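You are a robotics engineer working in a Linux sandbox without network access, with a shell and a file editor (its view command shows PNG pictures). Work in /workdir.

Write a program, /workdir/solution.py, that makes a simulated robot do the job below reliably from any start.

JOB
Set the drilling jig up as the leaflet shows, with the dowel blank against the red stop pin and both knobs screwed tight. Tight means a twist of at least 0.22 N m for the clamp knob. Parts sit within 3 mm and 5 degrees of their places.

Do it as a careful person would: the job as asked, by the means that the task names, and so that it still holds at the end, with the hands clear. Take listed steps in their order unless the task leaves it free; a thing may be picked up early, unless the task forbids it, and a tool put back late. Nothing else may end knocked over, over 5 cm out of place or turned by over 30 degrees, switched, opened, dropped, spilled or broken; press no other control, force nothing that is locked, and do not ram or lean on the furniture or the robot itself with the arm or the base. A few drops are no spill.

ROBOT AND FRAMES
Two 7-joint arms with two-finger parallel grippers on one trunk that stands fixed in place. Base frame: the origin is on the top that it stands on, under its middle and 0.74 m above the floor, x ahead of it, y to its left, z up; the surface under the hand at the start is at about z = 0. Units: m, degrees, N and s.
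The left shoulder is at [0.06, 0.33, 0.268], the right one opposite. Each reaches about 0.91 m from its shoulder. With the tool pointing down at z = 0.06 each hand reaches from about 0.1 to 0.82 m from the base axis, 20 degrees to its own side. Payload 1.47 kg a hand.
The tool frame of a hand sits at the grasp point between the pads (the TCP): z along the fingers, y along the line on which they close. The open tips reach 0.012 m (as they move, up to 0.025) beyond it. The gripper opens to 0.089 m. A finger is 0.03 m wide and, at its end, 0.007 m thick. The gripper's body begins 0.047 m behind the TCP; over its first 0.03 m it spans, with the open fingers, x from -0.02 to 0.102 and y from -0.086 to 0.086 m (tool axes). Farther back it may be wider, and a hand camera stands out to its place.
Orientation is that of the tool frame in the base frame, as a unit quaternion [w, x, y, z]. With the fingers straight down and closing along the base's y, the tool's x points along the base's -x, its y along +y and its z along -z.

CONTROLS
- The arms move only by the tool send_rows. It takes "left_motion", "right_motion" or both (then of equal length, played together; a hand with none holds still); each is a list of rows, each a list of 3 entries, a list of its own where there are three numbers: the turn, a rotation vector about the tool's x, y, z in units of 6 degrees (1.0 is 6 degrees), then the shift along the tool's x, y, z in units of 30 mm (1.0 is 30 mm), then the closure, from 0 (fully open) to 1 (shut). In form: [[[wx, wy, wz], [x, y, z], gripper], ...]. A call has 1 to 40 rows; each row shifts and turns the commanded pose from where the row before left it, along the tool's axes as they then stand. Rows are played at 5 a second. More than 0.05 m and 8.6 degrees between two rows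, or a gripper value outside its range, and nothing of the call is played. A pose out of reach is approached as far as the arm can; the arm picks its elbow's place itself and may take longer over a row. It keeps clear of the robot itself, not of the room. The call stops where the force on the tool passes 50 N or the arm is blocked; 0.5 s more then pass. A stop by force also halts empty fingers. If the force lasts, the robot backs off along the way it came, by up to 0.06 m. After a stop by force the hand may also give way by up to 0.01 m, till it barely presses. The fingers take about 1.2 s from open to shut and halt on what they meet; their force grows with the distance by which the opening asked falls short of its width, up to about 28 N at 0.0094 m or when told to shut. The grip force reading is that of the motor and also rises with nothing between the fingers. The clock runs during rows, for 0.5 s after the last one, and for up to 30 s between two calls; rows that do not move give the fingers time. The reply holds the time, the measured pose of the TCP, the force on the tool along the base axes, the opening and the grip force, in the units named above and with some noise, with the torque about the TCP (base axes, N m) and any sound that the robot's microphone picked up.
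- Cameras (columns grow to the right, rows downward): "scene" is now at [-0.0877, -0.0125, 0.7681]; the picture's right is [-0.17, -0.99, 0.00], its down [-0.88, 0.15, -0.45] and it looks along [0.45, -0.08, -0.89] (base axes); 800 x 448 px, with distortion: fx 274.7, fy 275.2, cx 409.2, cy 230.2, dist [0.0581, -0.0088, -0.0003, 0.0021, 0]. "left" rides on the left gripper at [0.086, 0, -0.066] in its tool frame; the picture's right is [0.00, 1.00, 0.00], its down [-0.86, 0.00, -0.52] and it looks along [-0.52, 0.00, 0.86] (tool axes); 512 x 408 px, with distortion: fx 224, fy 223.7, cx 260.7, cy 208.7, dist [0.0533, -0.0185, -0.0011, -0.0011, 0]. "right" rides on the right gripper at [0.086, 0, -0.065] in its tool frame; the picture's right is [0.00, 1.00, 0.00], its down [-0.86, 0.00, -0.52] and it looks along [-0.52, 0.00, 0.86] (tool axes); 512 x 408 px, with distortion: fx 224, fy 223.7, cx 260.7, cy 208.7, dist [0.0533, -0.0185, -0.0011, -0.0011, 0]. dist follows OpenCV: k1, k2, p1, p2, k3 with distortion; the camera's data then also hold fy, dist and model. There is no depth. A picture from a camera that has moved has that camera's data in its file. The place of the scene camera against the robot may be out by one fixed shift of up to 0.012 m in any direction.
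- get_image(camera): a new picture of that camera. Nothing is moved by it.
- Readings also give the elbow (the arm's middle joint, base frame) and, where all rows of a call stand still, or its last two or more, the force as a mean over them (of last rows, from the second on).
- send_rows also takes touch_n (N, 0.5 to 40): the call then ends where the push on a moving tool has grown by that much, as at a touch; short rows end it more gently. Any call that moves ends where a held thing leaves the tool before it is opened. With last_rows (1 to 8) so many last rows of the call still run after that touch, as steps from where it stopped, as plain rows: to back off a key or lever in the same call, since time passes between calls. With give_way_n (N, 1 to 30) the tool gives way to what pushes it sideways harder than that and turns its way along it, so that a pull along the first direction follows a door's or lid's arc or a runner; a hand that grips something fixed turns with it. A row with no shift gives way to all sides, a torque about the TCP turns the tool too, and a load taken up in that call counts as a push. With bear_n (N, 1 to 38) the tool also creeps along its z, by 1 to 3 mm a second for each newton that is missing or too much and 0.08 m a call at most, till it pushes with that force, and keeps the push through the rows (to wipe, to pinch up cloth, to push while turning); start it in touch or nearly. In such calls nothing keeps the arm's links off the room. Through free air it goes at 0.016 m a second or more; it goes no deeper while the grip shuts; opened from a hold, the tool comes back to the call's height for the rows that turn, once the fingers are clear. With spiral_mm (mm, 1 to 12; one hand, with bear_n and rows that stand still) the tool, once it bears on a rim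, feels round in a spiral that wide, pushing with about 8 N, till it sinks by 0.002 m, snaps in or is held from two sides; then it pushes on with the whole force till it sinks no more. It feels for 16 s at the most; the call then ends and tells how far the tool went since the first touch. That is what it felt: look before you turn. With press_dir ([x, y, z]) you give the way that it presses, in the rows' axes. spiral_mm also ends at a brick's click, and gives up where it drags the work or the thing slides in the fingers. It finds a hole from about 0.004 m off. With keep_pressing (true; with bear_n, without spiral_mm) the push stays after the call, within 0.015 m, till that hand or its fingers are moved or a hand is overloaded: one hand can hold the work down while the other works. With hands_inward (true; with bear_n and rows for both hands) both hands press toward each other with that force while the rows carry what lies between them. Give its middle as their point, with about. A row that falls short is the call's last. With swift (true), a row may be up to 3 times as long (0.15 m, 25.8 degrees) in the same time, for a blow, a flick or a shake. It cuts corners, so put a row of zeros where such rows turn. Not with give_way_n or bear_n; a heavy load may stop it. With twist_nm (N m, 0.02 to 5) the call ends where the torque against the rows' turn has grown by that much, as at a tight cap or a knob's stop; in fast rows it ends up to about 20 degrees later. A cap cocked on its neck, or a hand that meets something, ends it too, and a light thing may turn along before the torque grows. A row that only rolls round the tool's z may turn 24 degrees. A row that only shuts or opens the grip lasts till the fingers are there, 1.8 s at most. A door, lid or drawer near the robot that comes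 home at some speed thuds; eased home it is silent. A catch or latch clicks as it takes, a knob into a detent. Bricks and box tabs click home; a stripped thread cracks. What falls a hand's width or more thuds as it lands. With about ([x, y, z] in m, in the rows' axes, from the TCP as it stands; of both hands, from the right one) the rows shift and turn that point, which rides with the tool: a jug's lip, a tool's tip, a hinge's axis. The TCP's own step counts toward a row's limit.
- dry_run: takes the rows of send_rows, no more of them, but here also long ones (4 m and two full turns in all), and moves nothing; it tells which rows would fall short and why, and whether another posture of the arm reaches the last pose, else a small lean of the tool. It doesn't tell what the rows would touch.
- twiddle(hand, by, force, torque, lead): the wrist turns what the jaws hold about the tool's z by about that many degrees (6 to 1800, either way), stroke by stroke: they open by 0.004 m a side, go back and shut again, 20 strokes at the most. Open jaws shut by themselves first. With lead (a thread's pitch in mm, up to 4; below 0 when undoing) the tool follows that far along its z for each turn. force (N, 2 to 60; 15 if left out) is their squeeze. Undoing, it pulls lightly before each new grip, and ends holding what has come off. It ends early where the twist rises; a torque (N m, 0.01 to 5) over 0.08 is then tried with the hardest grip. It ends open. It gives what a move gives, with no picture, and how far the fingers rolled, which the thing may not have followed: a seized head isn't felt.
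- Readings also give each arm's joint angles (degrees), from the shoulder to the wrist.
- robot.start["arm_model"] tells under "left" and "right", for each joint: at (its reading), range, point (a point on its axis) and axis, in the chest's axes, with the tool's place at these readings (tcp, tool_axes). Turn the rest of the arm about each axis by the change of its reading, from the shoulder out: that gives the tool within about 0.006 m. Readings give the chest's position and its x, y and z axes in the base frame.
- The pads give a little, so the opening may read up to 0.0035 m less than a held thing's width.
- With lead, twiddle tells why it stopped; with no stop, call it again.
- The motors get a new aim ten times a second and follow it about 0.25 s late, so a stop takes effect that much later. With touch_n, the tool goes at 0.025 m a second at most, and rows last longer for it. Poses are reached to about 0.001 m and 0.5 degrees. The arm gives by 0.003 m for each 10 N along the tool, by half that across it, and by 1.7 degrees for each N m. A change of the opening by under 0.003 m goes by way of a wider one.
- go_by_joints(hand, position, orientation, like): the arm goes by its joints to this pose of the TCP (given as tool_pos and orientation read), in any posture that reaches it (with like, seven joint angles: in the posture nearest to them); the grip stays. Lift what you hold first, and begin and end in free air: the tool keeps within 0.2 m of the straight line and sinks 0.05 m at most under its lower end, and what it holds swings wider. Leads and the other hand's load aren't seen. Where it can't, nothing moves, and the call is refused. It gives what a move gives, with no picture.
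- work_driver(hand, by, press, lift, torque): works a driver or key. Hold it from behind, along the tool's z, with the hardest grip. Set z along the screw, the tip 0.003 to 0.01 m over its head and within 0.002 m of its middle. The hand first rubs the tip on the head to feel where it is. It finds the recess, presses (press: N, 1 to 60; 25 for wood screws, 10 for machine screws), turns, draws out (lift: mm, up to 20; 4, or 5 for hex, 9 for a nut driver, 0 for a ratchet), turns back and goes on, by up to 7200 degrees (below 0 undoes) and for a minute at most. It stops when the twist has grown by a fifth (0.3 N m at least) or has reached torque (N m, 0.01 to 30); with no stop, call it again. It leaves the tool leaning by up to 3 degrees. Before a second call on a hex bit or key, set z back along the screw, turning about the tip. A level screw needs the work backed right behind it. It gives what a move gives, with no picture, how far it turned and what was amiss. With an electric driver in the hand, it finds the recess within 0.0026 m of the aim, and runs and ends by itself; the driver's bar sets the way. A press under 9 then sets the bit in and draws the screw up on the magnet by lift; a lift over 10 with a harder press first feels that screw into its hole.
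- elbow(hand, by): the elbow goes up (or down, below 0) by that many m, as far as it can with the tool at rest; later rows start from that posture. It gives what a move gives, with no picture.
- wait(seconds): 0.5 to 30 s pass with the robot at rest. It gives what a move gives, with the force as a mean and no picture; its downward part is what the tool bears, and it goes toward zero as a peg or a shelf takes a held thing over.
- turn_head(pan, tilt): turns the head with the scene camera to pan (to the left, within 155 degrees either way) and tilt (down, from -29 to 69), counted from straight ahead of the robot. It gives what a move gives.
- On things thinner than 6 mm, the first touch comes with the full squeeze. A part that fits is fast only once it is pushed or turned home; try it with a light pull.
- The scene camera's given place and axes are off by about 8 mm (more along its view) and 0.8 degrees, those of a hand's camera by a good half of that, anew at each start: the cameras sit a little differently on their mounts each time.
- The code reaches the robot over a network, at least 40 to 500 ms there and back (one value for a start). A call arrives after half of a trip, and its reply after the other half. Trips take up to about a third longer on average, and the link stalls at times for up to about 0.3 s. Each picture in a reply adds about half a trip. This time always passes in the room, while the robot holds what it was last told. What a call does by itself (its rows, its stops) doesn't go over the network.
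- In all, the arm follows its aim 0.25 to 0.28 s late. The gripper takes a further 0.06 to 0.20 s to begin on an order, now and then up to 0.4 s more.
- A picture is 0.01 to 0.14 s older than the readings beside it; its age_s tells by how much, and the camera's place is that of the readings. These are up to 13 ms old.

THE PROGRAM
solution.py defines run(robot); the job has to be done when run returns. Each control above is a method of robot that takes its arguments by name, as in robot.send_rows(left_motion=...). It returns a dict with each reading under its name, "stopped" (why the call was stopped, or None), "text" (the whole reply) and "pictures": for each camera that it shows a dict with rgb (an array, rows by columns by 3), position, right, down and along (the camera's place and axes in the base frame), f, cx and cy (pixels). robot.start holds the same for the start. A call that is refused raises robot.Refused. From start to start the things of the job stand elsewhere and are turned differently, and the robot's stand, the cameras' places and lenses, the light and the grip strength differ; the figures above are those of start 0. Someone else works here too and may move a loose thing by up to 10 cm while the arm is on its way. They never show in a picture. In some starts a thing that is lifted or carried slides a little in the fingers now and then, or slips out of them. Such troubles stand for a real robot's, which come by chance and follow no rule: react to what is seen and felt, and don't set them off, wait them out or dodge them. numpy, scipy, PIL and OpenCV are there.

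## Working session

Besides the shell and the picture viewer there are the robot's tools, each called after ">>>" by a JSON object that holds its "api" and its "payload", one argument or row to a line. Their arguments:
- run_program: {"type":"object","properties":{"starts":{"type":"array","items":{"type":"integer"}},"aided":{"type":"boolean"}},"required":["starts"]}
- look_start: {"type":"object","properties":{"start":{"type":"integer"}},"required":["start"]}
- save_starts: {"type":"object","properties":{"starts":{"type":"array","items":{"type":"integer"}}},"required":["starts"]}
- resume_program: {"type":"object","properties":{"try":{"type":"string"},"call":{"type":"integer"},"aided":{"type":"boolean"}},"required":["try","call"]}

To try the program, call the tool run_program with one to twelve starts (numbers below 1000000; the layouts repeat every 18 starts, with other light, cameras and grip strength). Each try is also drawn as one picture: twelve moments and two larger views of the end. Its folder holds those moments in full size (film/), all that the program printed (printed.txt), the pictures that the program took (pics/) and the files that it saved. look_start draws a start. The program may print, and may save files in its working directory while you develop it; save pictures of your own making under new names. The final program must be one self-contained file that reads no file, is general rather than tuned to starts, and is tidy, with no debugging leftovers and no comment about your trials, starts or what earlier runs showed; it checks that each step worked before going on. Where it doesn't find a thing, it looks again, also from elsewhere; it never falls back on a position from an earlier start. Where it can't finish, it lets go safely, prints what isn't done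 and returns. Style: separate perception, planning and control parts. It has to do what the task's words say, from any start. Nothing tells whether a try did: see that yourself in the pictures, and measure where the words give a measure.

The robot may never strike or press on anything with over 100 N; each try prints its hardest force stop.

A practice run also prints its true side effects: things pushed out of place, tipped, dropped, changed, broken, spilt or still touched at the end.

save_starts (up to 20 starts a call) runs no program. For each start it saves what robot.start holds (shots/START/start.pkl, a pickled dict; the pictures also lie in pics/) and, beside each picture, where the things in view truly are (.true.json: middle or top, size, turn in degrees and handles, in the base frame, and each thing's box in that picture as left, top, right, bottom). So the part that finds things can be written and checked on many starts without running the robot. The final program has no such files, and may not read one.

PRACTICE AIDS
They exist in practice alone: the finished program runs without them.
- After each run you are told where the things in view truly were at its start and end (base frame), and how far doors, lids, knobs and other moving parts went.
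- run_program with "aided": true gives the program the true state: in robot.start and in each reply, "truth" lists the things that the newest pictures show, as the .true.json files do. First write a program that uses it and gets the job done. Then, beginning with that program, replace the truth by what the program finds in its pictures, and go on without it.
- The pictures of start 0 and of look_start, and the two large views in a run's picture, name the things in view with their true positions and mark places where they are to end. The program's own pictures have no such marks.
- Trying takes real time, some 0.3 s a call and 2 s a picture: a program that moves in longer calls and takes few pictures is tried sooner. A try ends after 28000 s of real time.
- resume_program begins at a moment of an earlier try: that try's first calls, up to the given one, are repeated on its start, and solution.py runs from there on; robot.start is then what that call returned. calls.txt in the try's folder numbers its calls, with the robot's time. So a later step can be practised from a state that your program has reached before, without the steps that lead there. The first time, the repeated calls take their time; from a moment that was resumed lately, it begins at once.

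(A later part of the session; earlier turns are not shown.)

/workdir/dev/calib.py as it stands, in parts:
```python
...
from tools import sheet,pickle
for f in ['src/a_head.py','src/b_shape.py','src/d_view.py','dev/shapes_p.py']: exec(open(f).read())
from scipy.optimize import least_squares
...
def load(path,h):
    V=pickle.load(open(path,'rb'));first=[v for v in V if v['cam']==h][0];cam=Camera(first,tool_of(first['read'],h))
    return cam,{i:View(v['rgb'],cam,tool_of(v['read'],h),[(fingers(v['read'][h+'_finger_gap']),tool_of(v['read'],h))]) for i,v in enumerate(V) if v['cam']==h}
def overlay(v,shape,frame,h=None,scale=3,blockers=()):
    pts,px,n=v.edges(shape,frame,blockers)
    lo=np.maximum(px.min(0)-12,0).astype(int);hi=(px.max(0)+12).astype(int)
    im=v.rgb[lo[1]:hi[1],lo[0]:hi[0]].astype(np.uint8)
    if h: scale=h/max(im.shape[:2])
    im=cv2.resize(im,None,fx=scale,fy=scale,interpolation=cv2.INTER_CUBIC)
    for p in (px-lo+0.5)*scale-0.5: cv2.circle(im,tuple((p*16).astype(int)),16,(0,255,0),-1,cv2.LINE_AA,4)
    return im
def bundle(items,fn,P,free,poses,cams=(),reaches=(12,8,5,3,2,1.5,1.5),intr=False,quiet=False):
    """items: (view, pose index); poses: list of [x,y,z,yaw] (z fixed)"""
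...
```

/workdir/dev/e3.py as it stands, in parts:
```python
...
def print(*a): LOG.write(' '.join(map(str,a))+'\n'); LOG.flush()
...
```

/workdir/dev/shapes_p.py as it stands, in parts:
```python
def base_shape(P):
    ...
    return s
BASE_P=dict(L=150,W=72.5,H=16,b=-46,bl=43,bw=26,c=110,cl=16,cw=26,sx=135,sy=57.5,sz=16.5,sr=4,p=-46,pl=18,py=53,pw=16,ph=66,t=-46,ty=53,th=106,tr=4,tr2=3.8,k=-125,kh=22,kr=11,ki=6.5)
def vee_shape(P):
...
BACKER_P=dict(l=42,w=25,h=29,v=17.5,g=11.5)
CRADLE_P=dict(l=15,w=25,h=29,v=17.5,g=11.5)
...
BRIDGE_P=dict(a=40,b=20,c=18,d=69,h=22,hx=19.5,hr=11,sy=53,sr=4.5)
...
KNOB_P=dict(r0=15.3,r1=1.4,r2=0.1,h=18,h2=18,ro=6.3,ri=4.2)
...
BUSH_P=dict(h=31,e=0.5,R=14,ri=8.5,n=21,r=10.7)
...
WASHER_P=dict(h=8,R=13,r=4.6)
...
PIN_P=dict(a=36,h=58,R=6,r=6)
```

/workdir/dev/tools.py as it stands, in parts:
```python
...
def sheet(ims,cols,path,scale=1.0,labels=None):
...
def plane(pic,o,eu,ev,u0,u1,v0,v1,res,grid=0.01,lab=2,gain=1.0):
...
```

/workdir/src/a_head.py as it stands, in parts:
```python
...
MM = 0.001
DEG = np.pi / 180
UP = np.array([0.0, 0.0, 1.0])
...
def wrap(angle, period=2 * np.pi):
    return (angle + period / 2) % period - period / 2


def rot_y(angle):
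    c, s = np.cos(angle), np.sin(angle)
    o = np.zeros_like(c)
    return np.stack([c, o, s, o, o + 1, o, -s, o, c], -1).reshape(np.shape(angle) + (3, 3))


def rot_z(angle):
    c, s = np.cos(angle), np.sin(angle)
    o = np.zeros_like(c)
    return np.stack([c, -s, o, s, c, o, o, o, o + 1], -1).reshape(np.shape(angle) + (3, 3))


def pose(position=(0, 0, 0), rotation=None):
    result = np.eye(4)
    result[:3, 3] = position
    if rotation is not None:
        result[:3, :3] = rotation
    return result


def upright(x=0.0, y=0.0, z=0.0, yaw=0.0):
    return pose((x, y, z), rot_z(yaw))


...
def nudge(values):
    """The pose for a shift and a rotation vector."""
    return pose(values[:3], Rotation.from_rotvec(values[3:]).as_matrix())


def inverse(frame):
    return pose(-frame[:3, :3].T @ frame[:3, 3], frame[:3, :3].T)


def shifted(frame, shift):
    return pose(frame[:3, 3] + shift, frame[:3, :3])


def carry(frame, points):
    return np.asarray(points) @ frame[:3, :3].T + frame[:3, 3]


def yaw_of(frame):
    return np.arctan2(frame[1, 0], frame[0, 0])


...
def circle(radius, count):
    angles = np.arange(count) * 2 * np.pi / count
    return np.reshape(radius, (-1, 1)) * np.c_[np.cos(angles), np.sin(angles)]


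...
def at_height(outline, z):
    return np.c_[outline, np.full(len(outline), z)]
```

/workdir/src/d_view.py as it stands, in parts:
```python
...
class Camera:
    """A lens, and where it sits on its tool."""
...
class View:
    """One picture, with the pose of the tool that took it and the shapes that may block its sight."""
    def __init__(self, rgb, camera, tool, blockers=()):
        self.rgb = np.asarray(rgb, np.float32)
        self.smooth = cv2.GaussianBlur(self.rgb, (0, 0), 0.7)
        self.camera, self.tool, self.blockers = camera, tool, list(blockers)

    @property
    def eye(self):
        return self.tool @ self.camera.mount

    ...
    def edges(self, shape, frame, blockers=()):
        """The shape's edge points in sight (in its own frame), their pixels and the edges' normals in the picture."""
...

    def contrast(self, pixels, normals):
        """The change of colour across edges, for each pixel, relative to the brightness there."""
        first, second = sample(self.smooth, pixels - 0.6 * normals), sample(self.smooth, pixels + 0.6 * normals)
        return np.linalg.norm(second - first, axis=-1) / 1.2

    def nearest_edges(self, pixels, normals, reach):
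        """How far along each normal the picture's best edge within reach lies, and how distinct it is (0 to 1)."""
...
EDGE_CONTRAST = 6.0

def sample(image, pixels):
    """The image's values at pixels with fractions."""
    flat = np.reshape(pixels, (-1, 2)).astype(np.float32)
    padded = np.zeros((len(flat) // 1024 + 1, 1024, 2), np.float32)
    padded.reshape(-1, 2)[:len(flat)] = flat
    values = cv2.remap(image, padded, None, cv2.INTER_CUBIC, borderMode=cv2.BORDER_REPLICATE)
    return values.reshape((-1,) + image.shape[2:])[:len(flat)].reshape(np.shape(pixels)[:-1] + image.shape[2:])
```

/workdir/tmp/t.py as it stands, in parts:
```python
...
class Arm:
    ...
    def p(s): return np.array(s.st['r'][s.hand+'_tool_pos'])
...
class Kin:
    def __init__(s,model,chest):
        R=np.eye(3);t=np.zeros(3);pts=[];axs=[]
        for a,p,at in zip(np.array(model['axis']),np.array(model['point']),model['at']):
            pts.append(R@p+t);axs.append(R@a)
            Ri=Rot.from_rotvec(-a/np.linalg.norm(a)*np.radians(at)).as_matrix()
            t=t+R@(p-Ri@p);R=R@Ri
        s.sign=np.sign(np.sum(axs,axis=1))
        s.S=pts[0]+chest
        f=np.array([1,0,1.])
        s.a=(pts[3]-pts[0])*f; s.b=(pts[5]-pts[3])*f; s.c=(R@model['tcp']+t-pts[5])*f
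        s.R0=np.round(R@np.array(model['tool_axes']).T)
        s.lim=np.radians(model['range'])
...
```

View /workdir/tmp/a.png

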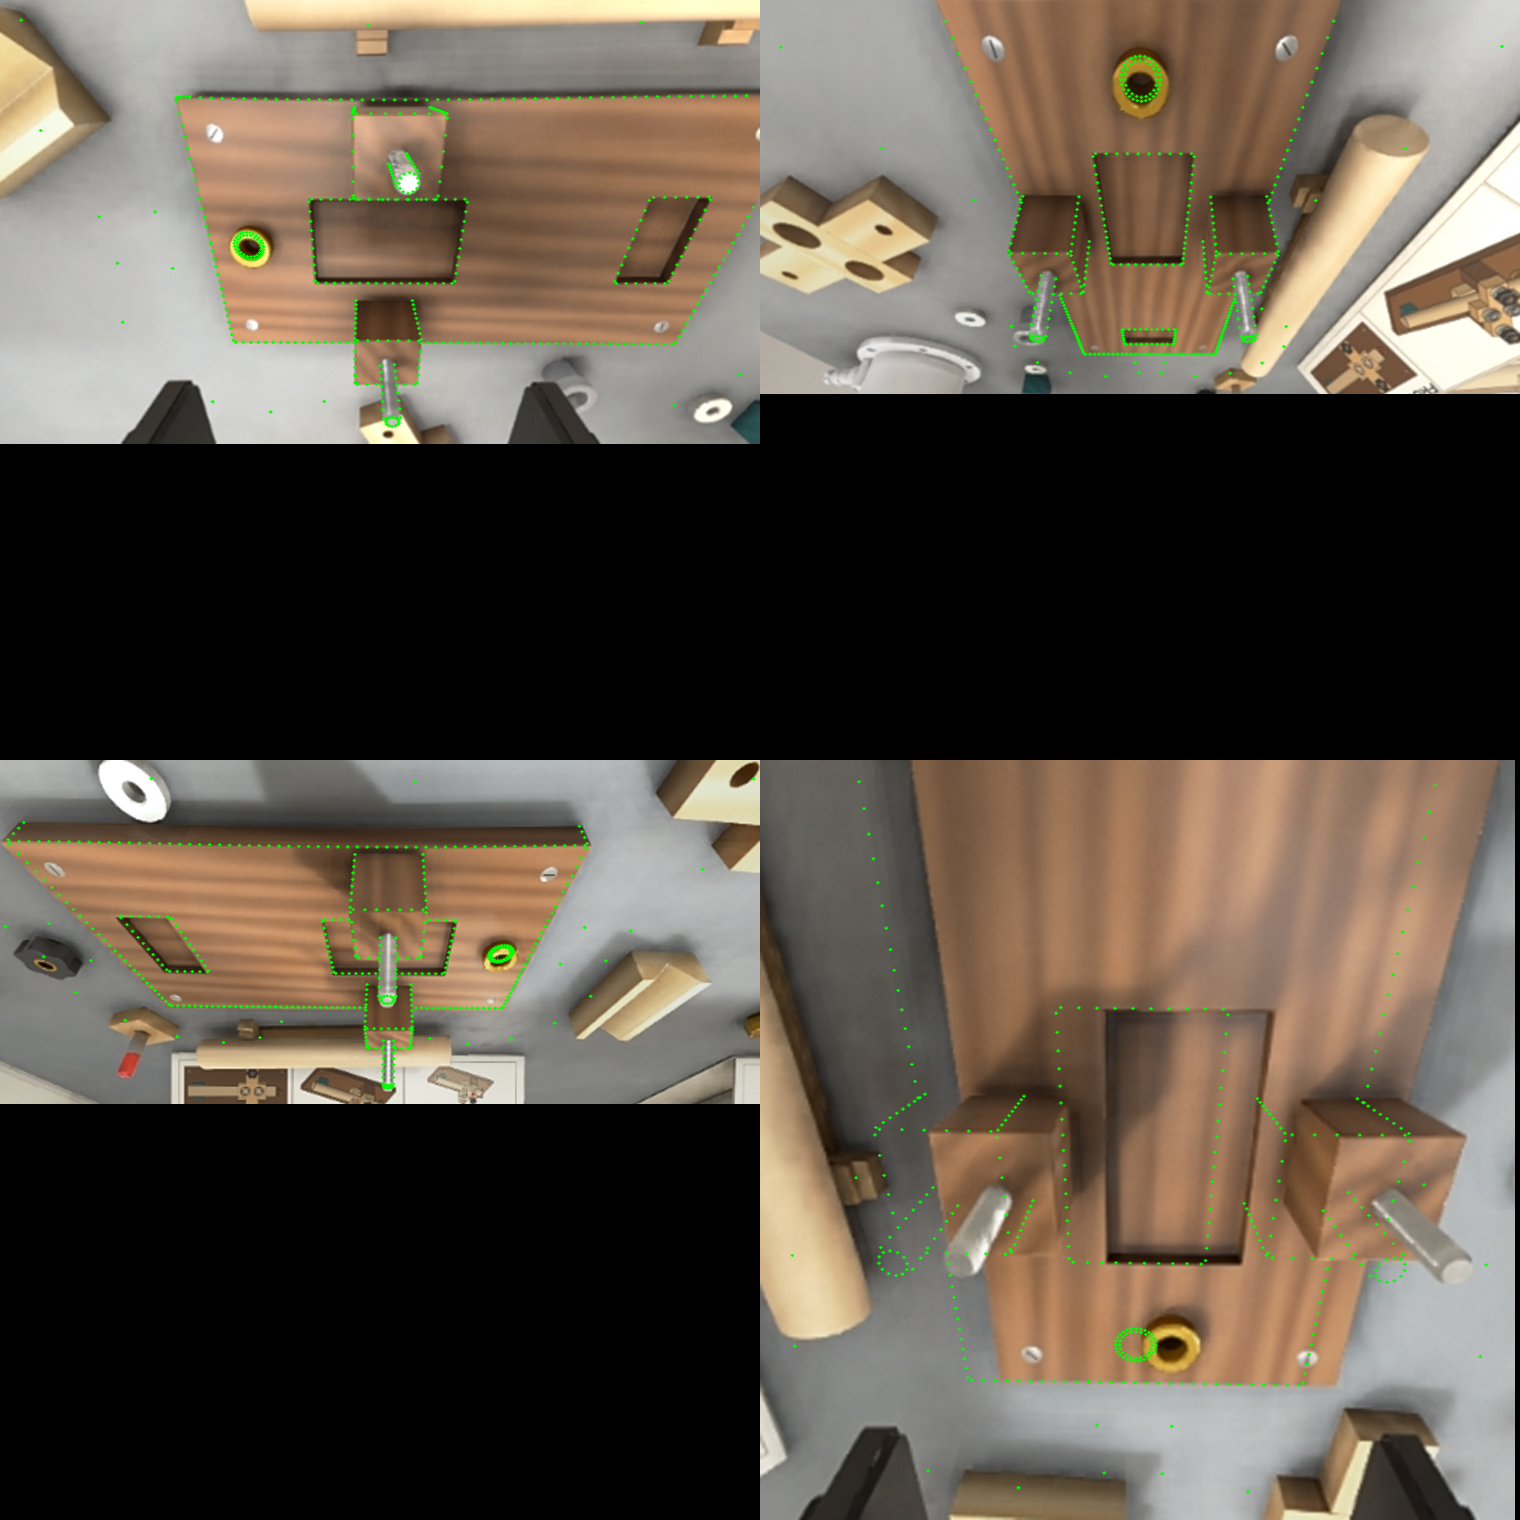

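```bash
cd /workdir; python3 - <<'EOF'
s=open('src/d_view.py').read()
s=s.replace('''        self.camera, self.tool, self.blockers = camera, tool, list(blockers)
''','''        self.camera, self.tool, self.blockers = camera, tool, list(blockers)
        self._slopes = {}
''')
s=s.replace('''    def contrast(self, pixels, normals):
        """The change of colour across edges, for each pixel, relative to the brightness there."""
''','''    def edginess(self, pixels, normals, blur):
        """How clearly the picture has an edge with these normals at these pixels (-1 to 1)."""
        if blur not in self._slopes:
            soft = cv2.GaussianBlur(self.rgb, (0, 0), blur)
            gx, gy = (cv2.Sobel(soft, -1, *order, scale=max(blur, 1) / 8) for order in ((1, 0), (0, 1)))
            xx, xy, yy = (gx * gx).sum(2), (gx * gy).sum(2), (gy * gy).sum(2)
            self._slopes[blur] = np.dstack([xx - yy, 2 * xy]) / (xx + yy + EDGE_CONTRAST ** 2)[..., None]
        slopes = sample(self._slopes[blur], pixels, cv2.INTER_LINEAR)
        nx, ny = normals[..., 0], normals[..., 1]
        return slopes[..., 0] * (nx * nx - ny * ny) + slopes[..., 1] * 2 * nx * ny

    def contrast(self, pixels, normals):
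        """The change of colour per pixel along the normals."""
''')
s=s.replace('def sample(image, pixels):','def sample(image, pixels, interpolation=cv2.INTER_CUBIC):').replace('None, cv2.INTER_CUBIC, border','None, interpolation, border')
open('src/d_view.py','w').write(s)
EOF
cat > src/e_fit.py <<'EOF'

def fit_edges(sights, place, spread, reaches=(4, 3, 2, 1.5)):
    """The values, starting from zero, for which place(values, view) lays the shapes' edges on those of the pictures.

    sights holds (view, shape, blockers); spread is how far each value is expected to stray.
    """
    spread = np.asarray(spread, float)
    values = np.zeros(len(spread))
    for reach in reaches:
        matches = []
        for view, shape, blockers in sights:
            points, pixels, normals = view.edges(shape, place(values, view), blockers)
            if len(points):
                offsets, distinct = view.nearest_edges(pixels, normals, reach)
                matches.append((view, points, pixels + offsets[:, None] * normals, normals, distinct))
        if not matches:
            break

        def misses(trial):
            return np.concatenate([np.sum((view.pixels(carry(place(trial, view), points)) - found) * normals, 1)
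                                   for view, points, found, normals, _ in matches])

        miss = misses(values)
        slopes = np.stack([(misses(values + 0.01 * step) - miss) / 0.01 for step in np.diag(spread)], 1)
        trust = np.concatenate([match[4] for match in matches])
        change = np.zeros(len(spread))
        for scale in (1.0, 0.6, 0.4, 0.3, 0.3):
            weights = trust / (1 + ((miss + slopes @ change) / (scale * reach)) ** 2) ** 2
            change = -np.linalg.solve(slopes.T @ (weights[:, None] * slopes) + np.eye(len(spread)),
                                      slopes.T @ (weights * miss) + values / spread)
        values = values + change * spread
    return values


def agreement(view, shape, frame, blockers=()):
    """How well the picture shows the shape at this pose: near 0 for chance, near 1 where all its edges are there."""
    _, pixels, normals = view.edges(shape, frame, blockers)
    if len(pixels) < 10:
        return 0.0
    offsets, _ = view.nearest_edges(pixels, normals, 1.5)
    return float(np.mean(view.edginess(pixels, normals, 0.8) * np.exp(-(offsets / 1.5) ** 2)))


def search(view, shape, frames, reach, step, blockers=(), keep=3):
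    """The best poses among the frames, each slid over a level grid."""
    ticks = np.arange(-round(reach / step), round(reach / step) + 1) * step
    shifts = at_height(np.stack(np.meshgrid(ticks, ticks), -1).reshape(-1, 2), 0)
    distance = np.linalg.norm(frames[0][:3, 3] - view.eye[:3, 3])
    blur = float(np.clip(round(step * view.camera.focal[0] / distance) / 2, 1, 4))
    found = []
    for frame in frames:
        points, _, normals = view.edges(shape, frame, blockers)
        if len(points) >= 10:
            some = slice(None, None, len(points) // 160 + 1)
            pixels = view.pixels(carry(frame, points[some]) + shifts[:, None])
            scores = view.edginess(pixels, normals[some], blur).mean(1).reshape(len(ticks), -1)
            peaks = np.flatnonzero(scores == ndimage.maximum_filter(scores, 3))
            found += [(scores.flat[peak], shifted(frame, shifts[peak])) for peak in peaks]
    return [frame for _, frame in sorted(found, key=lambda item: -item[0])[:keep]]


def refine(view, shape, frame, spread, blockers=(), reaches=(4, 3, 2, 1.5)):
    """The pose near the frame that fits the picture best, and its agreement; spread has one entry for each freedom."""
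    spread = np.maximum(spread, 1e-7)
    values = fit_edges([(view, shape, blockers)], lambda trial, _: frame @ nudge(trial), spread, reaches)
    best = frame @ nudge(values)
    return best, agreement(view, shape, best, blockers)

EOF
sed -i "s#'src/d_view.py',#'src/d_view.py','src/e_fit.py',#" dev/calib.py
python3 - <<'EOF'
s=open('/workdir/dev/shapes_p.py').read()
s=s.replace("BASE_P=dict(L=150,W=72.5,H=16,b=-46,bl=43,bw=26,c=110,cl=16,cw=26,sx=135,sy=57.5,sz=16.5,sr=4,p=-46,pl=18,py=53,pw=16,ph=66,t=-46,ty=53,th=106,tr=4,tr2=3.8,k=-125,kh=22,kr=11,ki=6.5)",
"BASE_P=dict(L=147,W=71.5,H=18,b=-46,bl=42.7,bw=25.6,c=107,cl=15.6,cw=25.6,sx=133,sy=57,sz=18.5,sr=4,p=-46,pl=18,py=53,pw=16,ph=61,t=-46,ty=53,th=101,tr=4,tr2=3.5,k=-124,kh=23,kr=11,ki=6.5)")
open('/workdir/dev/shapes_p.py','w').write(s)
EOF
cat > dev/c1.py <<'EOF'
exec(open('dev/calib.py').read())
import time
c8,V8=load('runs/004_start8/views.pkl','right')
cr,VR=load('runs/003_start12/views.pkl','right');cl,VL=load('runs/003_start12/views.pkl','left')
S=base_shape(BASE_P)
def handeye(views,guess):
    seen=[]
    for v in views:
        c=search(v,S,[guess@upright(yaw=a*DEG) for a in (-2,0,2)],0.021,0.003)
        f,sc=max((refine(v,S,f,[0.005]*3+[0.01]*3,reaches=(6,4,3,2,1.5)) for f in c),key=lambda t:t[1]);seen.append(inverse(v.eye)@f);print(round(sc,2),end=' ')
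    pts=S.corners[::5]
    def res(x): return np.concatenate([(carry(v.eye@nudge(x[:6])@s,pts)-carry(guess@upright(x[6],x[7],0,x[8]),pts)).ravel() for v,s in zip(views,seen)])*1000
    sol=least_squares(res,np.zeros(9),loss='soft_l1');print(sol.x[:3]*1000,sol.x[3:6]/DEG,np.std(sol.fun))
    views[0].camera.mount=views[0].camera.mount@nudge(sol.x[:6]);return guess@upright(sol.x[6],sol.x[7],0,sol.x[8])
t=time.time()
f8=handeye([V8[i] for i in range(1,11)],upright(0.337,-0.13,0,-np.pi/2));print(time.time()-t)
fr=handeye([VR[i] for i in range(12,20)],upright(0.297,-0.03,0,-np.pi/2))
fl=handeye([VL[i] for i in range(8,12)],upright(0.297,-0.03,0,-np.pi/2))
items=[(V8[i],0) for i in range(1,11)]+[(VR[i],1) for i in range(12,20)]+[(VL[i],2) for i in range(8,12)]
Q,fr=bundle(items,base_shape,BASE_P,list(BASE_P),[[f[0,3],f[1,3],0,yaw_of(f)] for f in (f8,fr,fl)],[c8,cr,cl],reaches=(3,2,2,1.5,1.5))
pickle.dump((Q,fr,c8.mount,cr.mount,cl.mount),open('tmp/c1.pkl','wb'))
sheet([overlay(V8[i],base_shape(Q),fr[0],h=760)[:450] for i in (2,7)],2,'tmp/a.png')
Q,fr=bundle(items,base_shape,Q,list(BASE_P),[[f[0,3],f[1,3],0,yaw_of(f)] for f in fr],[c8,cr,cl],reaches=(1.5,1.5),intr=True)
EOF
time python3 dev/c1.py
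```

```text
0.64 0.7 0.63 0.66 0.64 0.63 0.56 0.61 0.65 0.69 [-0.57 -0.29  5.77] [ 0.27 -0.18 -0.28] 0.2767972620910197
0.8972616195678711
0.73 0.72 0.73 0.63 0.69 0.66 0.65 0.66 [-2.79 -4.34 -5.15] [ 0.28 -0.7  -0.42] 0.21838114603449144
0.71 0.68 0.68 0.64 [-2.    4.45  3.32] [ 0.46 -0.41  0.1 ] 0.2063188411822067
median |r| 0.214 good 0.91 {'L': 147.04, 'W': 71.54, 'H': 17.74, 'b': -46.28, 'bl': 42.7, 'bw': 25.58, 'c': 107.17, 'cl': 15.62, 'cw': 25.61, 'sx': 132.2, 'sy': 56.89, 'sz': 18.1, 'sr': 4.09, 'p': -46.33, 'pl': 17.62, 'py': 52.86, 'pw': 15.72, 'ph': 60.65, 't': -46.25, 'ty': 52.88, 'th': 100.24, 'tr': 3.91, 'tr2': 2.99, 'k': -122.34, 'kh': 26.37, 'kr': 10.69, 'ki': 6.43}
 poses [[335.0, -129.9, 0.0, -90.0], [285.1, -29.9, 0.0, -90.0], [285.2, -30.0, 0.0, -89.8]] cams [ 0.44 -0.54  0.48 -0.08 -0.09  0.04 -0.05  0.42  0.53  0.13  0.04 -0.09 -0.28 -0.31  0.51 -0.04  0.12 -0.18]
median |r| 0.21 good 0.91 {'L': 147.08, 'W': 71.58, 'H': 17.7, 'b': -46.28, 'bl': 42.71, 'bw': 25.59, 'c': 107.21, 'cl': 15.61, 'cw': 25.62, 'sx': 132.24, 'sy': 56.92, 'sz': 18.07, 'sr': 4.09, 'p': -46.32, 'pl': 17.61, 'py': 52.88, 'pw': 15.72, 'ph': 60.62, 't': -46.24, 'ty': 52.9, 'th': 100.19, 'tr': 3.91, 'tr2': 2.99, 'k': -122.35, 'kh': 26.35, 'kr': 10.68, 'ki': 6.46}
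 poses [[335.0, -129.9, 0.0, -90.0], [285.1, -29.9, 0.0, -90.0], [285.2, -30.0, 0.0, -89.8]] cams [-0.06 -0.04 -0.29  0.01 -0.04  0.01  0.28 -0.22 -0.1   0.02 -0.13  0.09  0.07  0.01  0.01 -0.03  0.05 -0.43 -0.11 -0.14 -0.19  0.04 -0.12  0.02  0.4  -0.66
 -0.35]
real	0m27.388s
user	0m35.088s
sys	0m0.484s
```

View /workdir/tmp/a.png

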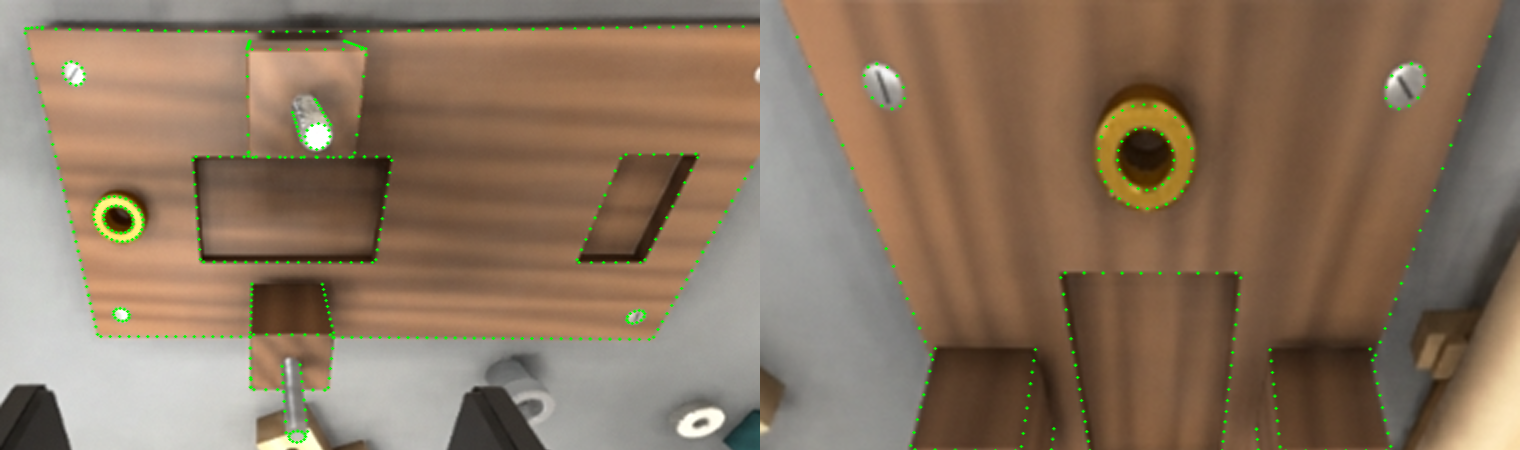

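```bash
cd /workdir; cat > dev/c2.py <<'EOF'
exec(open('dev/calib.py').read())
c8,V8=load('runs/004_start8/views.pkl','right')
cr,VR=load('runs/003_start12/views.pkl','right');cl,VL=load('runs/003_start12/views.pkl','left')
Q,fr,c8.mount,cr.mount,cl.mount=pickle.load(open('tmp/c1.pkl','rb'))
ims=[]
def do(name,fn,P,views,p,fix=(),show=(0,-1)):
    print(name)
    Q,fr=bundle([(v,0) for v in views],fn,P,[k for k in P if k not in fix],[[p[0],p[1],p[2],p[3]*DEG]],reaches=(3,2.5,2,1.5,1.5))
    ims.extend(overlay(views[i],fn(Q),fr[0],h=380) for i in show)
do('backer',vee_shape,BACKER_P,[VL[i] for i in range(4)]+[VR[13]],(0.346,0.218,0,-4),show=(1,3))
do('cradle',vee_shape,CRADLE_P,[V8[i] for i in (17,19,20,21,22,23)],(0.177,-0.403,0,172),show=(2,))
do('bridge',bridge_shape,BRIDGE_P,[VL[i] for i in (4,5,6,7)],(0.186,0.214,0,-4),show=(1,))
do('bridge8',bridge_shape,BRIDGE_P,[V8[i] for i in (1,2,6,25,27)],(0.127,-0.114,0,116),show=())
do('knob',knob_shape,KNOB_P,[V8[i] for i in (11,12,13,14,15,16)],(0.419,-0.448,0,145),show=(3,5))
do('bush',bush_shape,BUSH_P,[V8[i] for i in (1,3,6,17,18,19)],(0.224,-0.219,0,0),show=(4,5))
do('washer',washer_shape,WASHER_P,[V8[i] for i in (1,6,17,18,19,21)],(0.164,-0.222,0,0),show=(4,))
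do('pin',pin_shape,PIN_P,[V8[i] for i in (11,12,13,14,15)],(0.451,-0.383,0.004,0),show=(0,2))
sheet(ims,4,'tmp/a.png')
EOF
time python3 dev/c2.py
```

```text
backer
median |r| 0.197 good 0.87 {'l': 41.67, 'w': 24.85, 'h': 28.73, 'v': 16.72, 'g': 11.91}
 poses [[346.1, 218.3, 0.0, -4.3]] cams []
cradle
median |r| 0.158 good 0.78 {'l': 14.88, 'w': 24.61, 'h': 28.77, 'v': 17.34, 'g': 11.44}
 poses [[177.4, -403.2, 0.0, 171.9]] cams []
bridge
median |r| 0.142 good 0.96 {'a': 39.44, 'b': 19.69, 'c': 17.68, 'd': 68.23, 'h': 22.52, 'hx': 18.89, 'hr': 11.0, 'sy': 52.55, 'sr': 4.47}
 poses [[185.8, 214.4, 0.0, -4.1]] cams []
bridge8
median |r| 0.172 good 0.95 {'a': 39.85, 'b': 20.05, 'c': 17.95, 'd': 68.94, 'h': 21.74, 'hx': 19.0, 'hr': 10.65, 'sy': 53.01, 'sr': 3.97}
 poses [[127.7, -113.7, 0.0, 115.5]] cams []
knob
median |r| 0.175 good 0.94 {'r0': 15.33, 'r1': 1.36, 'r2': 0.03, 'h': 17.45, 'h2': 17.68, 'ro': 6.12, 'ri': 4.03}
 poses [[419.5, -447.6, 0.0, 145.2]] cams []
bush
median |r| 0.307 good 0.81 {'h': 30.35, 'e': 0.22, 'R': 13.68, 'ri': 8.15, 'n': 20.87, 'r': 10.97}
 poses [[224.4, -218.6, 0.0, 0.1]] cams []
washer
median |r| 0.187 good 0.97 {'h': 6.92, 'R': 12.98, 'r': 4.29}
 poses [[163.7, -222.4, 0.0, 0.0]] cams []
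pin
median |r| 0.258 good 0.83 {'a': 36.57, 'h': 57.33, 'R': 5.8, 'r': 5.91}
 poses [[450.8, -382.7, 4.0, -8.2]] cams []
real	0m3.577s
user	0m4.386s
sys	0m0.349s
```

View /workdir/tmp/a.png

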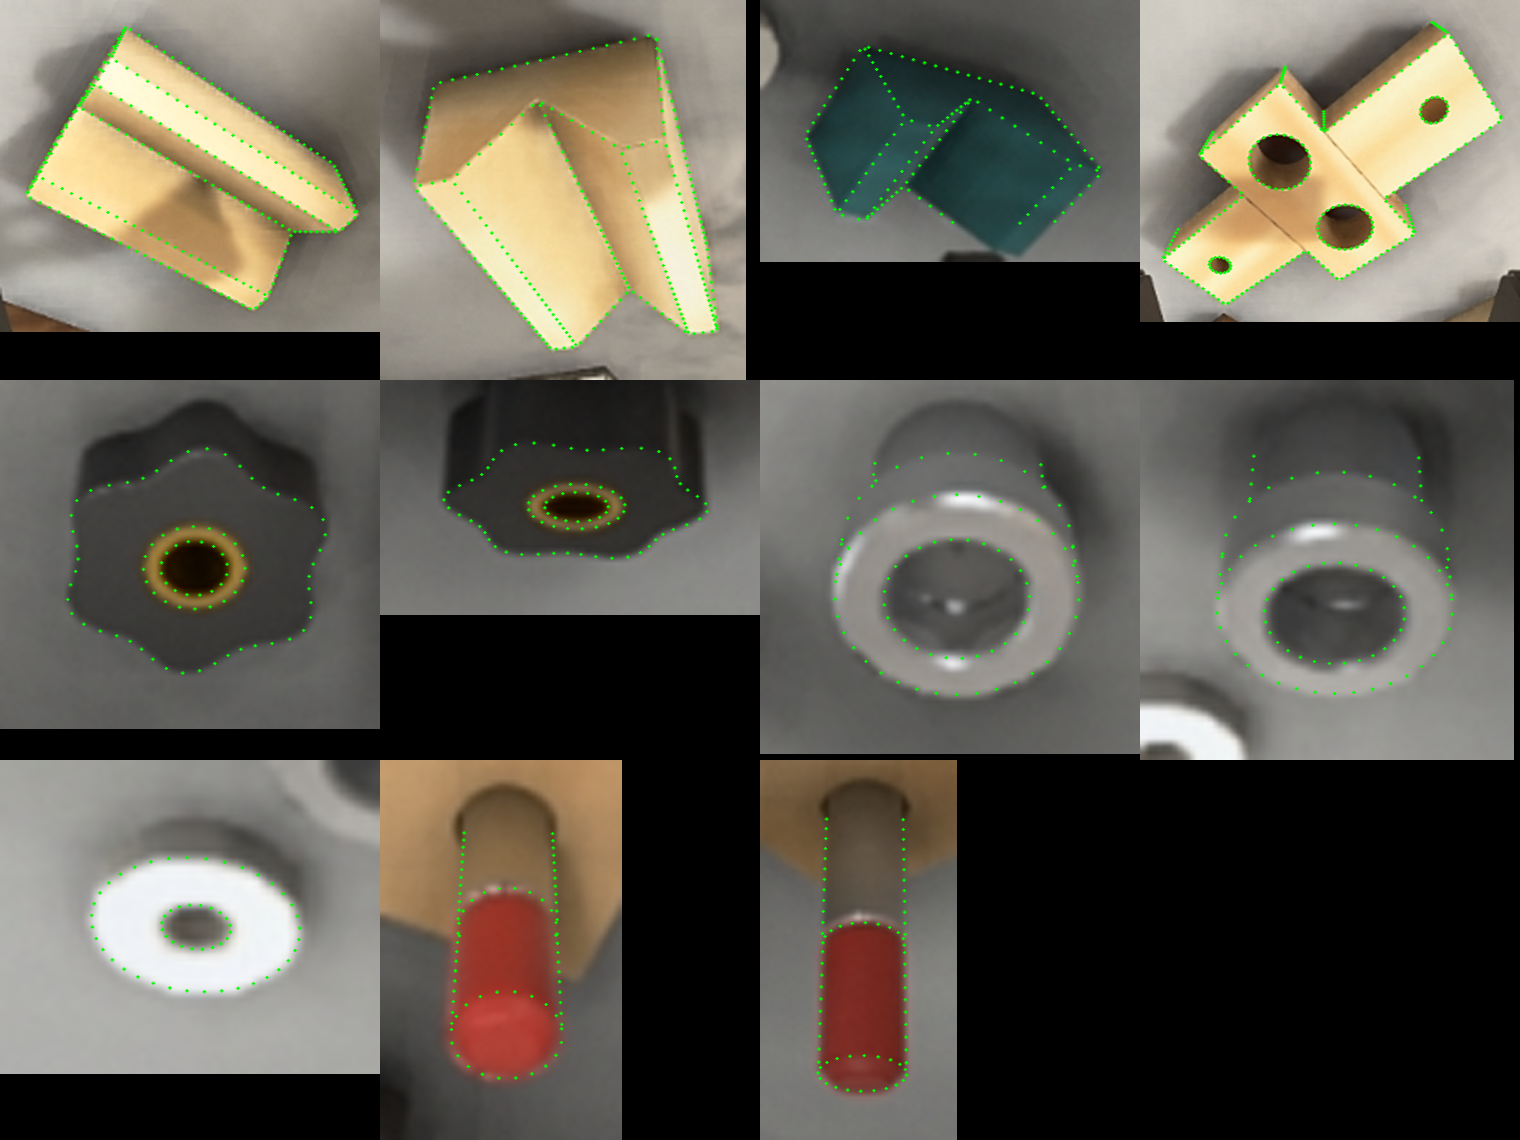

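```bash
cd /workdir; cat > src/g_kin.py <<'EOF'

# ======================================================================================================================
# Planning
# ======================================================================================================================

def tip_reach(gap):
    """How far the fingertips lie beyond the grasp point at this opening."""
    return np.interp(gap, [0.0, 0.012, 0.03, 0.053, 0.07, 0.089], [0.025, 0.025, 0.0243, 0.0215, 0.018, 0.012])


def hand_balls(gap):
    """Balls (x, y, z, radius) that fill the hand at this opening, in the tool's frame."""
    half, tip = gap / 2 / MM, tip_reach(gap) / MM
    side = [(x, half + 3.5, tip - 4, 4) for x in (-11, -4, 4, 11)]
    side += [(x, half + 6.5, tip - back, 7) for x in (-8, 0, 8) for back in (14, 24, 34)]
    side += [(0, half + 6, tip - 48, 14), (0, 44 + 0.68 * half, tip - 78, 13), (0, 26 + 0.84 * half, tip - 63, 11)]
    side += [(0, 33, -68, 21), (0, 25, -95, 30), (0, 16, -130, 38), (0, 42, -172, 14)]
    middle = [(0, 0, -68, 21), (-47, 0, -92, 18), (-47, 0, -114, 18), (92, 0, -80, 21), (60, 0, -105, 12),
              (0, 0, -180, 41), (0, 0, -220, 43), (0, 0, -255, 45)]
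    return np.array(side + [(x, -y, z, r) for x, y, z, r in side] + middle) * MM


class ArmModel:
    """The kinematics of one arm, with its joints' axes alternately along and across the links, and its bulk."""

    def __init__(self, model, chest):
        frame, points, axes = np.eye(4), [], []
        for axis, point, reading in zip(np.array(model["axis"]), np.array(model["point"]), model["at"]):
            points.append(carry(frame, point))
            axes.append(frame[:3, :3] @ axis)
            frame = frame @ pose(point) @ nudge(np.r_[0, 0, 0, -axis * reading * DEG]) @ pose(-point)
        in_plane = np.array([1.0, 0.0, 1.0])
        self.signs = np.sign(np.sum(axes, 1))
        self.shoulder = points[0] + chest
        self.upper_arm = (points[3] - points[0]) * in_plane
        self.forearm = (points[5] - points[3]) * in_plane
        self.hand = (carry(frame, model["tcp"]) - points[5]) * in_plane
        self.tool_axes = np.round(frame[:3, :3] @ np.transpose(model["tool_axes"]))
        self.limits = np.array(model["range"]) * DEG

    def links(self, joints):
        """The origins and axes of shoulder, elbow, wrist and tool, for one posture or many."""
        q = np.moveaxis(np.asarray(joints) * self.signs, -1, 0)
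        at_shoulder = rot_z(q[0]) @ rot_y(q[1])
        above_elbow = at_shoulder @ rot_z(q[2])
        at_elbow = above_elbow @ rot_y(q[3])
        at_wrist = at_elbow @ rot_z(q[4])
        beyond_wrist = at_wrist @ rot_y(q[5])
        elbow = self.shoulder + above_elbow @ self.upper_arm
        wrist = elbow + at_elbow @ self.forearm
        return [(self.shoulder + 0 * elbow, at_shoulder), (elbow, at_elbow), (wrist, at_wrist),
                (wrist + beyond_wrist @ self.hand, beyond_wrist @ rot_z(q[6]) @ self.tool_axes)]

    def tool(self, joints):
        return pose(*self.links(joints)[-1])

    def balls(self, joints, on_tool):
        """The centres and radii of balls that fill the arm (from the shoulder out) and the given ones on its tool."""
        groups = [UPPER_ARM_BALLS, ELBOW_BALLS, WRIST_BALLS, on_tool]
        centres = [origin[..., None, :] + group[:, :3] @ np.swapaxes(axes, -1, -2)
                   for (origin, axes), group in zip(self.links(joints), groups)]
        return np.concatenate(centres, -2), np.concatenate([group[:, 3] for group in groups])

    def margins(self, joints):
        return np.minimum(joints - self.limits[:, 0], self.limits[:, 1] - joints)

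    def postures(self, tool, step=10 * DEG):
        """The joint angles that reach a tool pose, for angles of the last joint a step apart."""
        heading = np.arctan2(*(tool[:3, 3] - self.shoulder)[1::-1])
        across = rot_z(heading)[:, 1] @ tool[:3, :3] @ self.tool_axes.T
        q7 = wrap(np.arctan2(across[0], across[1]) + np.arange(0, 2 * np.pi, step))
        beyond_wrist = tool[:3, :3] @ self.tool_axes.T @ rot_z(-q7)
        span = tool[:3, 3] - beyond_wrist @ self.hand - self.shoulder
        length = np.linalg.norm(span, axis=1)
        upper, fore = np.linalg.norm(self.upper_arm), np.linalg.norm(self.forearm)
        bend = (length ** 2 - upper ** 2 - fore ** 2) / (2 * upper * fore)
        q4 = np.arccos(np.clip(bend, -1, 1)) + np.arctan2(*self.upper_arm[::2]) - np.arctan2(*self.forearm[::2])
        folded, line = self.upper_arm + rot_y(q4) @ self.forearm, span / length[:, None]
        elbow_up = (rot_z(np.arctan2(line[:, 1], line[:, 0]))
                    @ rot_y(np.arccos(line[:, 2]) - np.arctan2(folded[:, 0], folded[:, 2])))
        # The elbow swings round the line from shoulder to wrist until the forearm is square to the sixth axis.
        forearm, sixth = (elbow_up @ rot_y(q4))[..., 2], beyond_wrist[..., 1]
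        fixed = np.sum(forearm * line, 1) * np.sum(line * sixth, 1)
        cosine, sine = np.sum(forearm * sixth, 1) - fixed, np.sum(np.cross(line, forearm) * sixth, 1)
        swing = -fixed / (np.hypot(cosine, sine) + 1e-12)
        solvable = (np.abs(bend) < 1) & (np.abs(swing) < 1)
        found = []
        for side, lean in itertools.product((1, -1), repeat=2):
            angle = np.arctan2(sine, cosine) + side * np.arccos(np.clip(swing, -1, 1))
            a = Rotation.from_rotvec(line * angle[:, None]).as_matrix() @ elbow_up
            b = np.swapaxes(a @ rot_y(q4), 1, 2) @ beyond_wrist
            joints = self.signs * np.c_[
                np.arctan2(lean * a[:, 1, 2], lean * a[:, 0, 2]), lean * np.arccos(np.clip(a[:, 2, 2], -1, 1)),
                np.arctan2(lean * a[:, 2, 1], -lean * a[:, 2, 0]), q4,
                np.arctan2(-b[:, 0, 1], b[:, 1, 1]), np.arctan2(-b[:, 2, 0], b[:, 2, 2]), q7]
            found.append(joints[solvable & np.all(self.margins(joints) > 0, 1)])
        return np.vstack(found)


UPPER_ARM_BALLS = MM * np.array([(0, 0, 120, 60), (0, 0, 190, 55)])
ELBOW_BALLS = MM * np.array([(0, 45, 0, 60), (0, -45, 0, 60), (-40, 0, 60, 60), (-77, 0, 120, 50), (-77, 0, 190, 50)])
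WRIST_BALLS = MM * np.array([(0, 0, -80, 50), (0, 45, 0, 50), (0, -45, 0, 50)])

EOF
cat > dev/c3.py <<'EOF'
exec(open('dev/calib.py').read());exec(open('src/g_kin.py').read())
c8,V8=load('runs/004_start8/views.pkl','right');cl8,L8=load('runs/004_start8/views.pkl','left')
raw=pickle.load(open('runs/004_start8/views.pkl','rb'))
def draw(v,r,s,scale):
    im=cv2.resize(v.rgb.astype(np.uint8),None,fx=scale,fy=scale,interpolation=cv2.INTER_CUBIC)
    for h in ('left','right'):
        m=ArmModel(s['arm_model'][h],np.array(s['chest position']))
        q=np.array(r[h+'_joint angles'])*DEG
        C,R=m.balls(q,hand_balls(r[h+'_finger_gap']))
        for c,rad in zip(C,R):
            d=c-v.eye[:3,3];L=np.linalg.norm(d)
            if L<0.2: continue
            a=np.cross(d,UP);a/=np.linalg.norm(a);b=np.cross(d/L,a)
            px=v.pixels(c+circle(rad,24)@np.array([a,b]))
            if np.abs(px).max()<2000: cv2.polylines(im,[((px+.5)*scale).astype(np.int32)],True,(0,160,0),1,cv2.LINE_AA)
        for o,A in m.links(q)[:3]:
            px=v.pixels(np.array([o,o+0.1*A[:,1]]))
            if np.abs(px).max()<2000: cv2.arrowedLine(im,*[tuple(p) for p in (px*scale).astype(int)],(255,0,0),1)
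    return im
s=pickle.load(open('shots/8/start.pkl','rb'))
ims=[draw(L8[34],raw[34]['read'],s,1.5)]
for i in (10,11,5):
    s=pickle.load(open(f'shots/{i}/start.pkl','rb'));p=s['pictures']['scene']
    ims.append(draw(View(p['rgb'],Camera(p,np.eye(4)),np.eye(4)),s,s,1))
sheet(ims,2,'tmp/a.png')
from tools import plane
sheet([plane(raw[24],[0,0,0],[1,0,0],[0,0,1],-0.1,0.15,-0.02,0.3,0.0007,gain=0.6),plane(raw[24],[0,0.078,0],[1,0,0],[0,0,1],0.48,0.76,-0.02,0.3,0.0007),plane(raw[24],[0,-0.33,0],[1,0,0],[0,0,1],-0.1,0.25,-0.02,0.45,0.001)],3,'tmp/b.png')
EOF
time python3 dev/c3.py
```

```text
real	0m1.105s
user	0m0.869s
sys	0m0.322s
```

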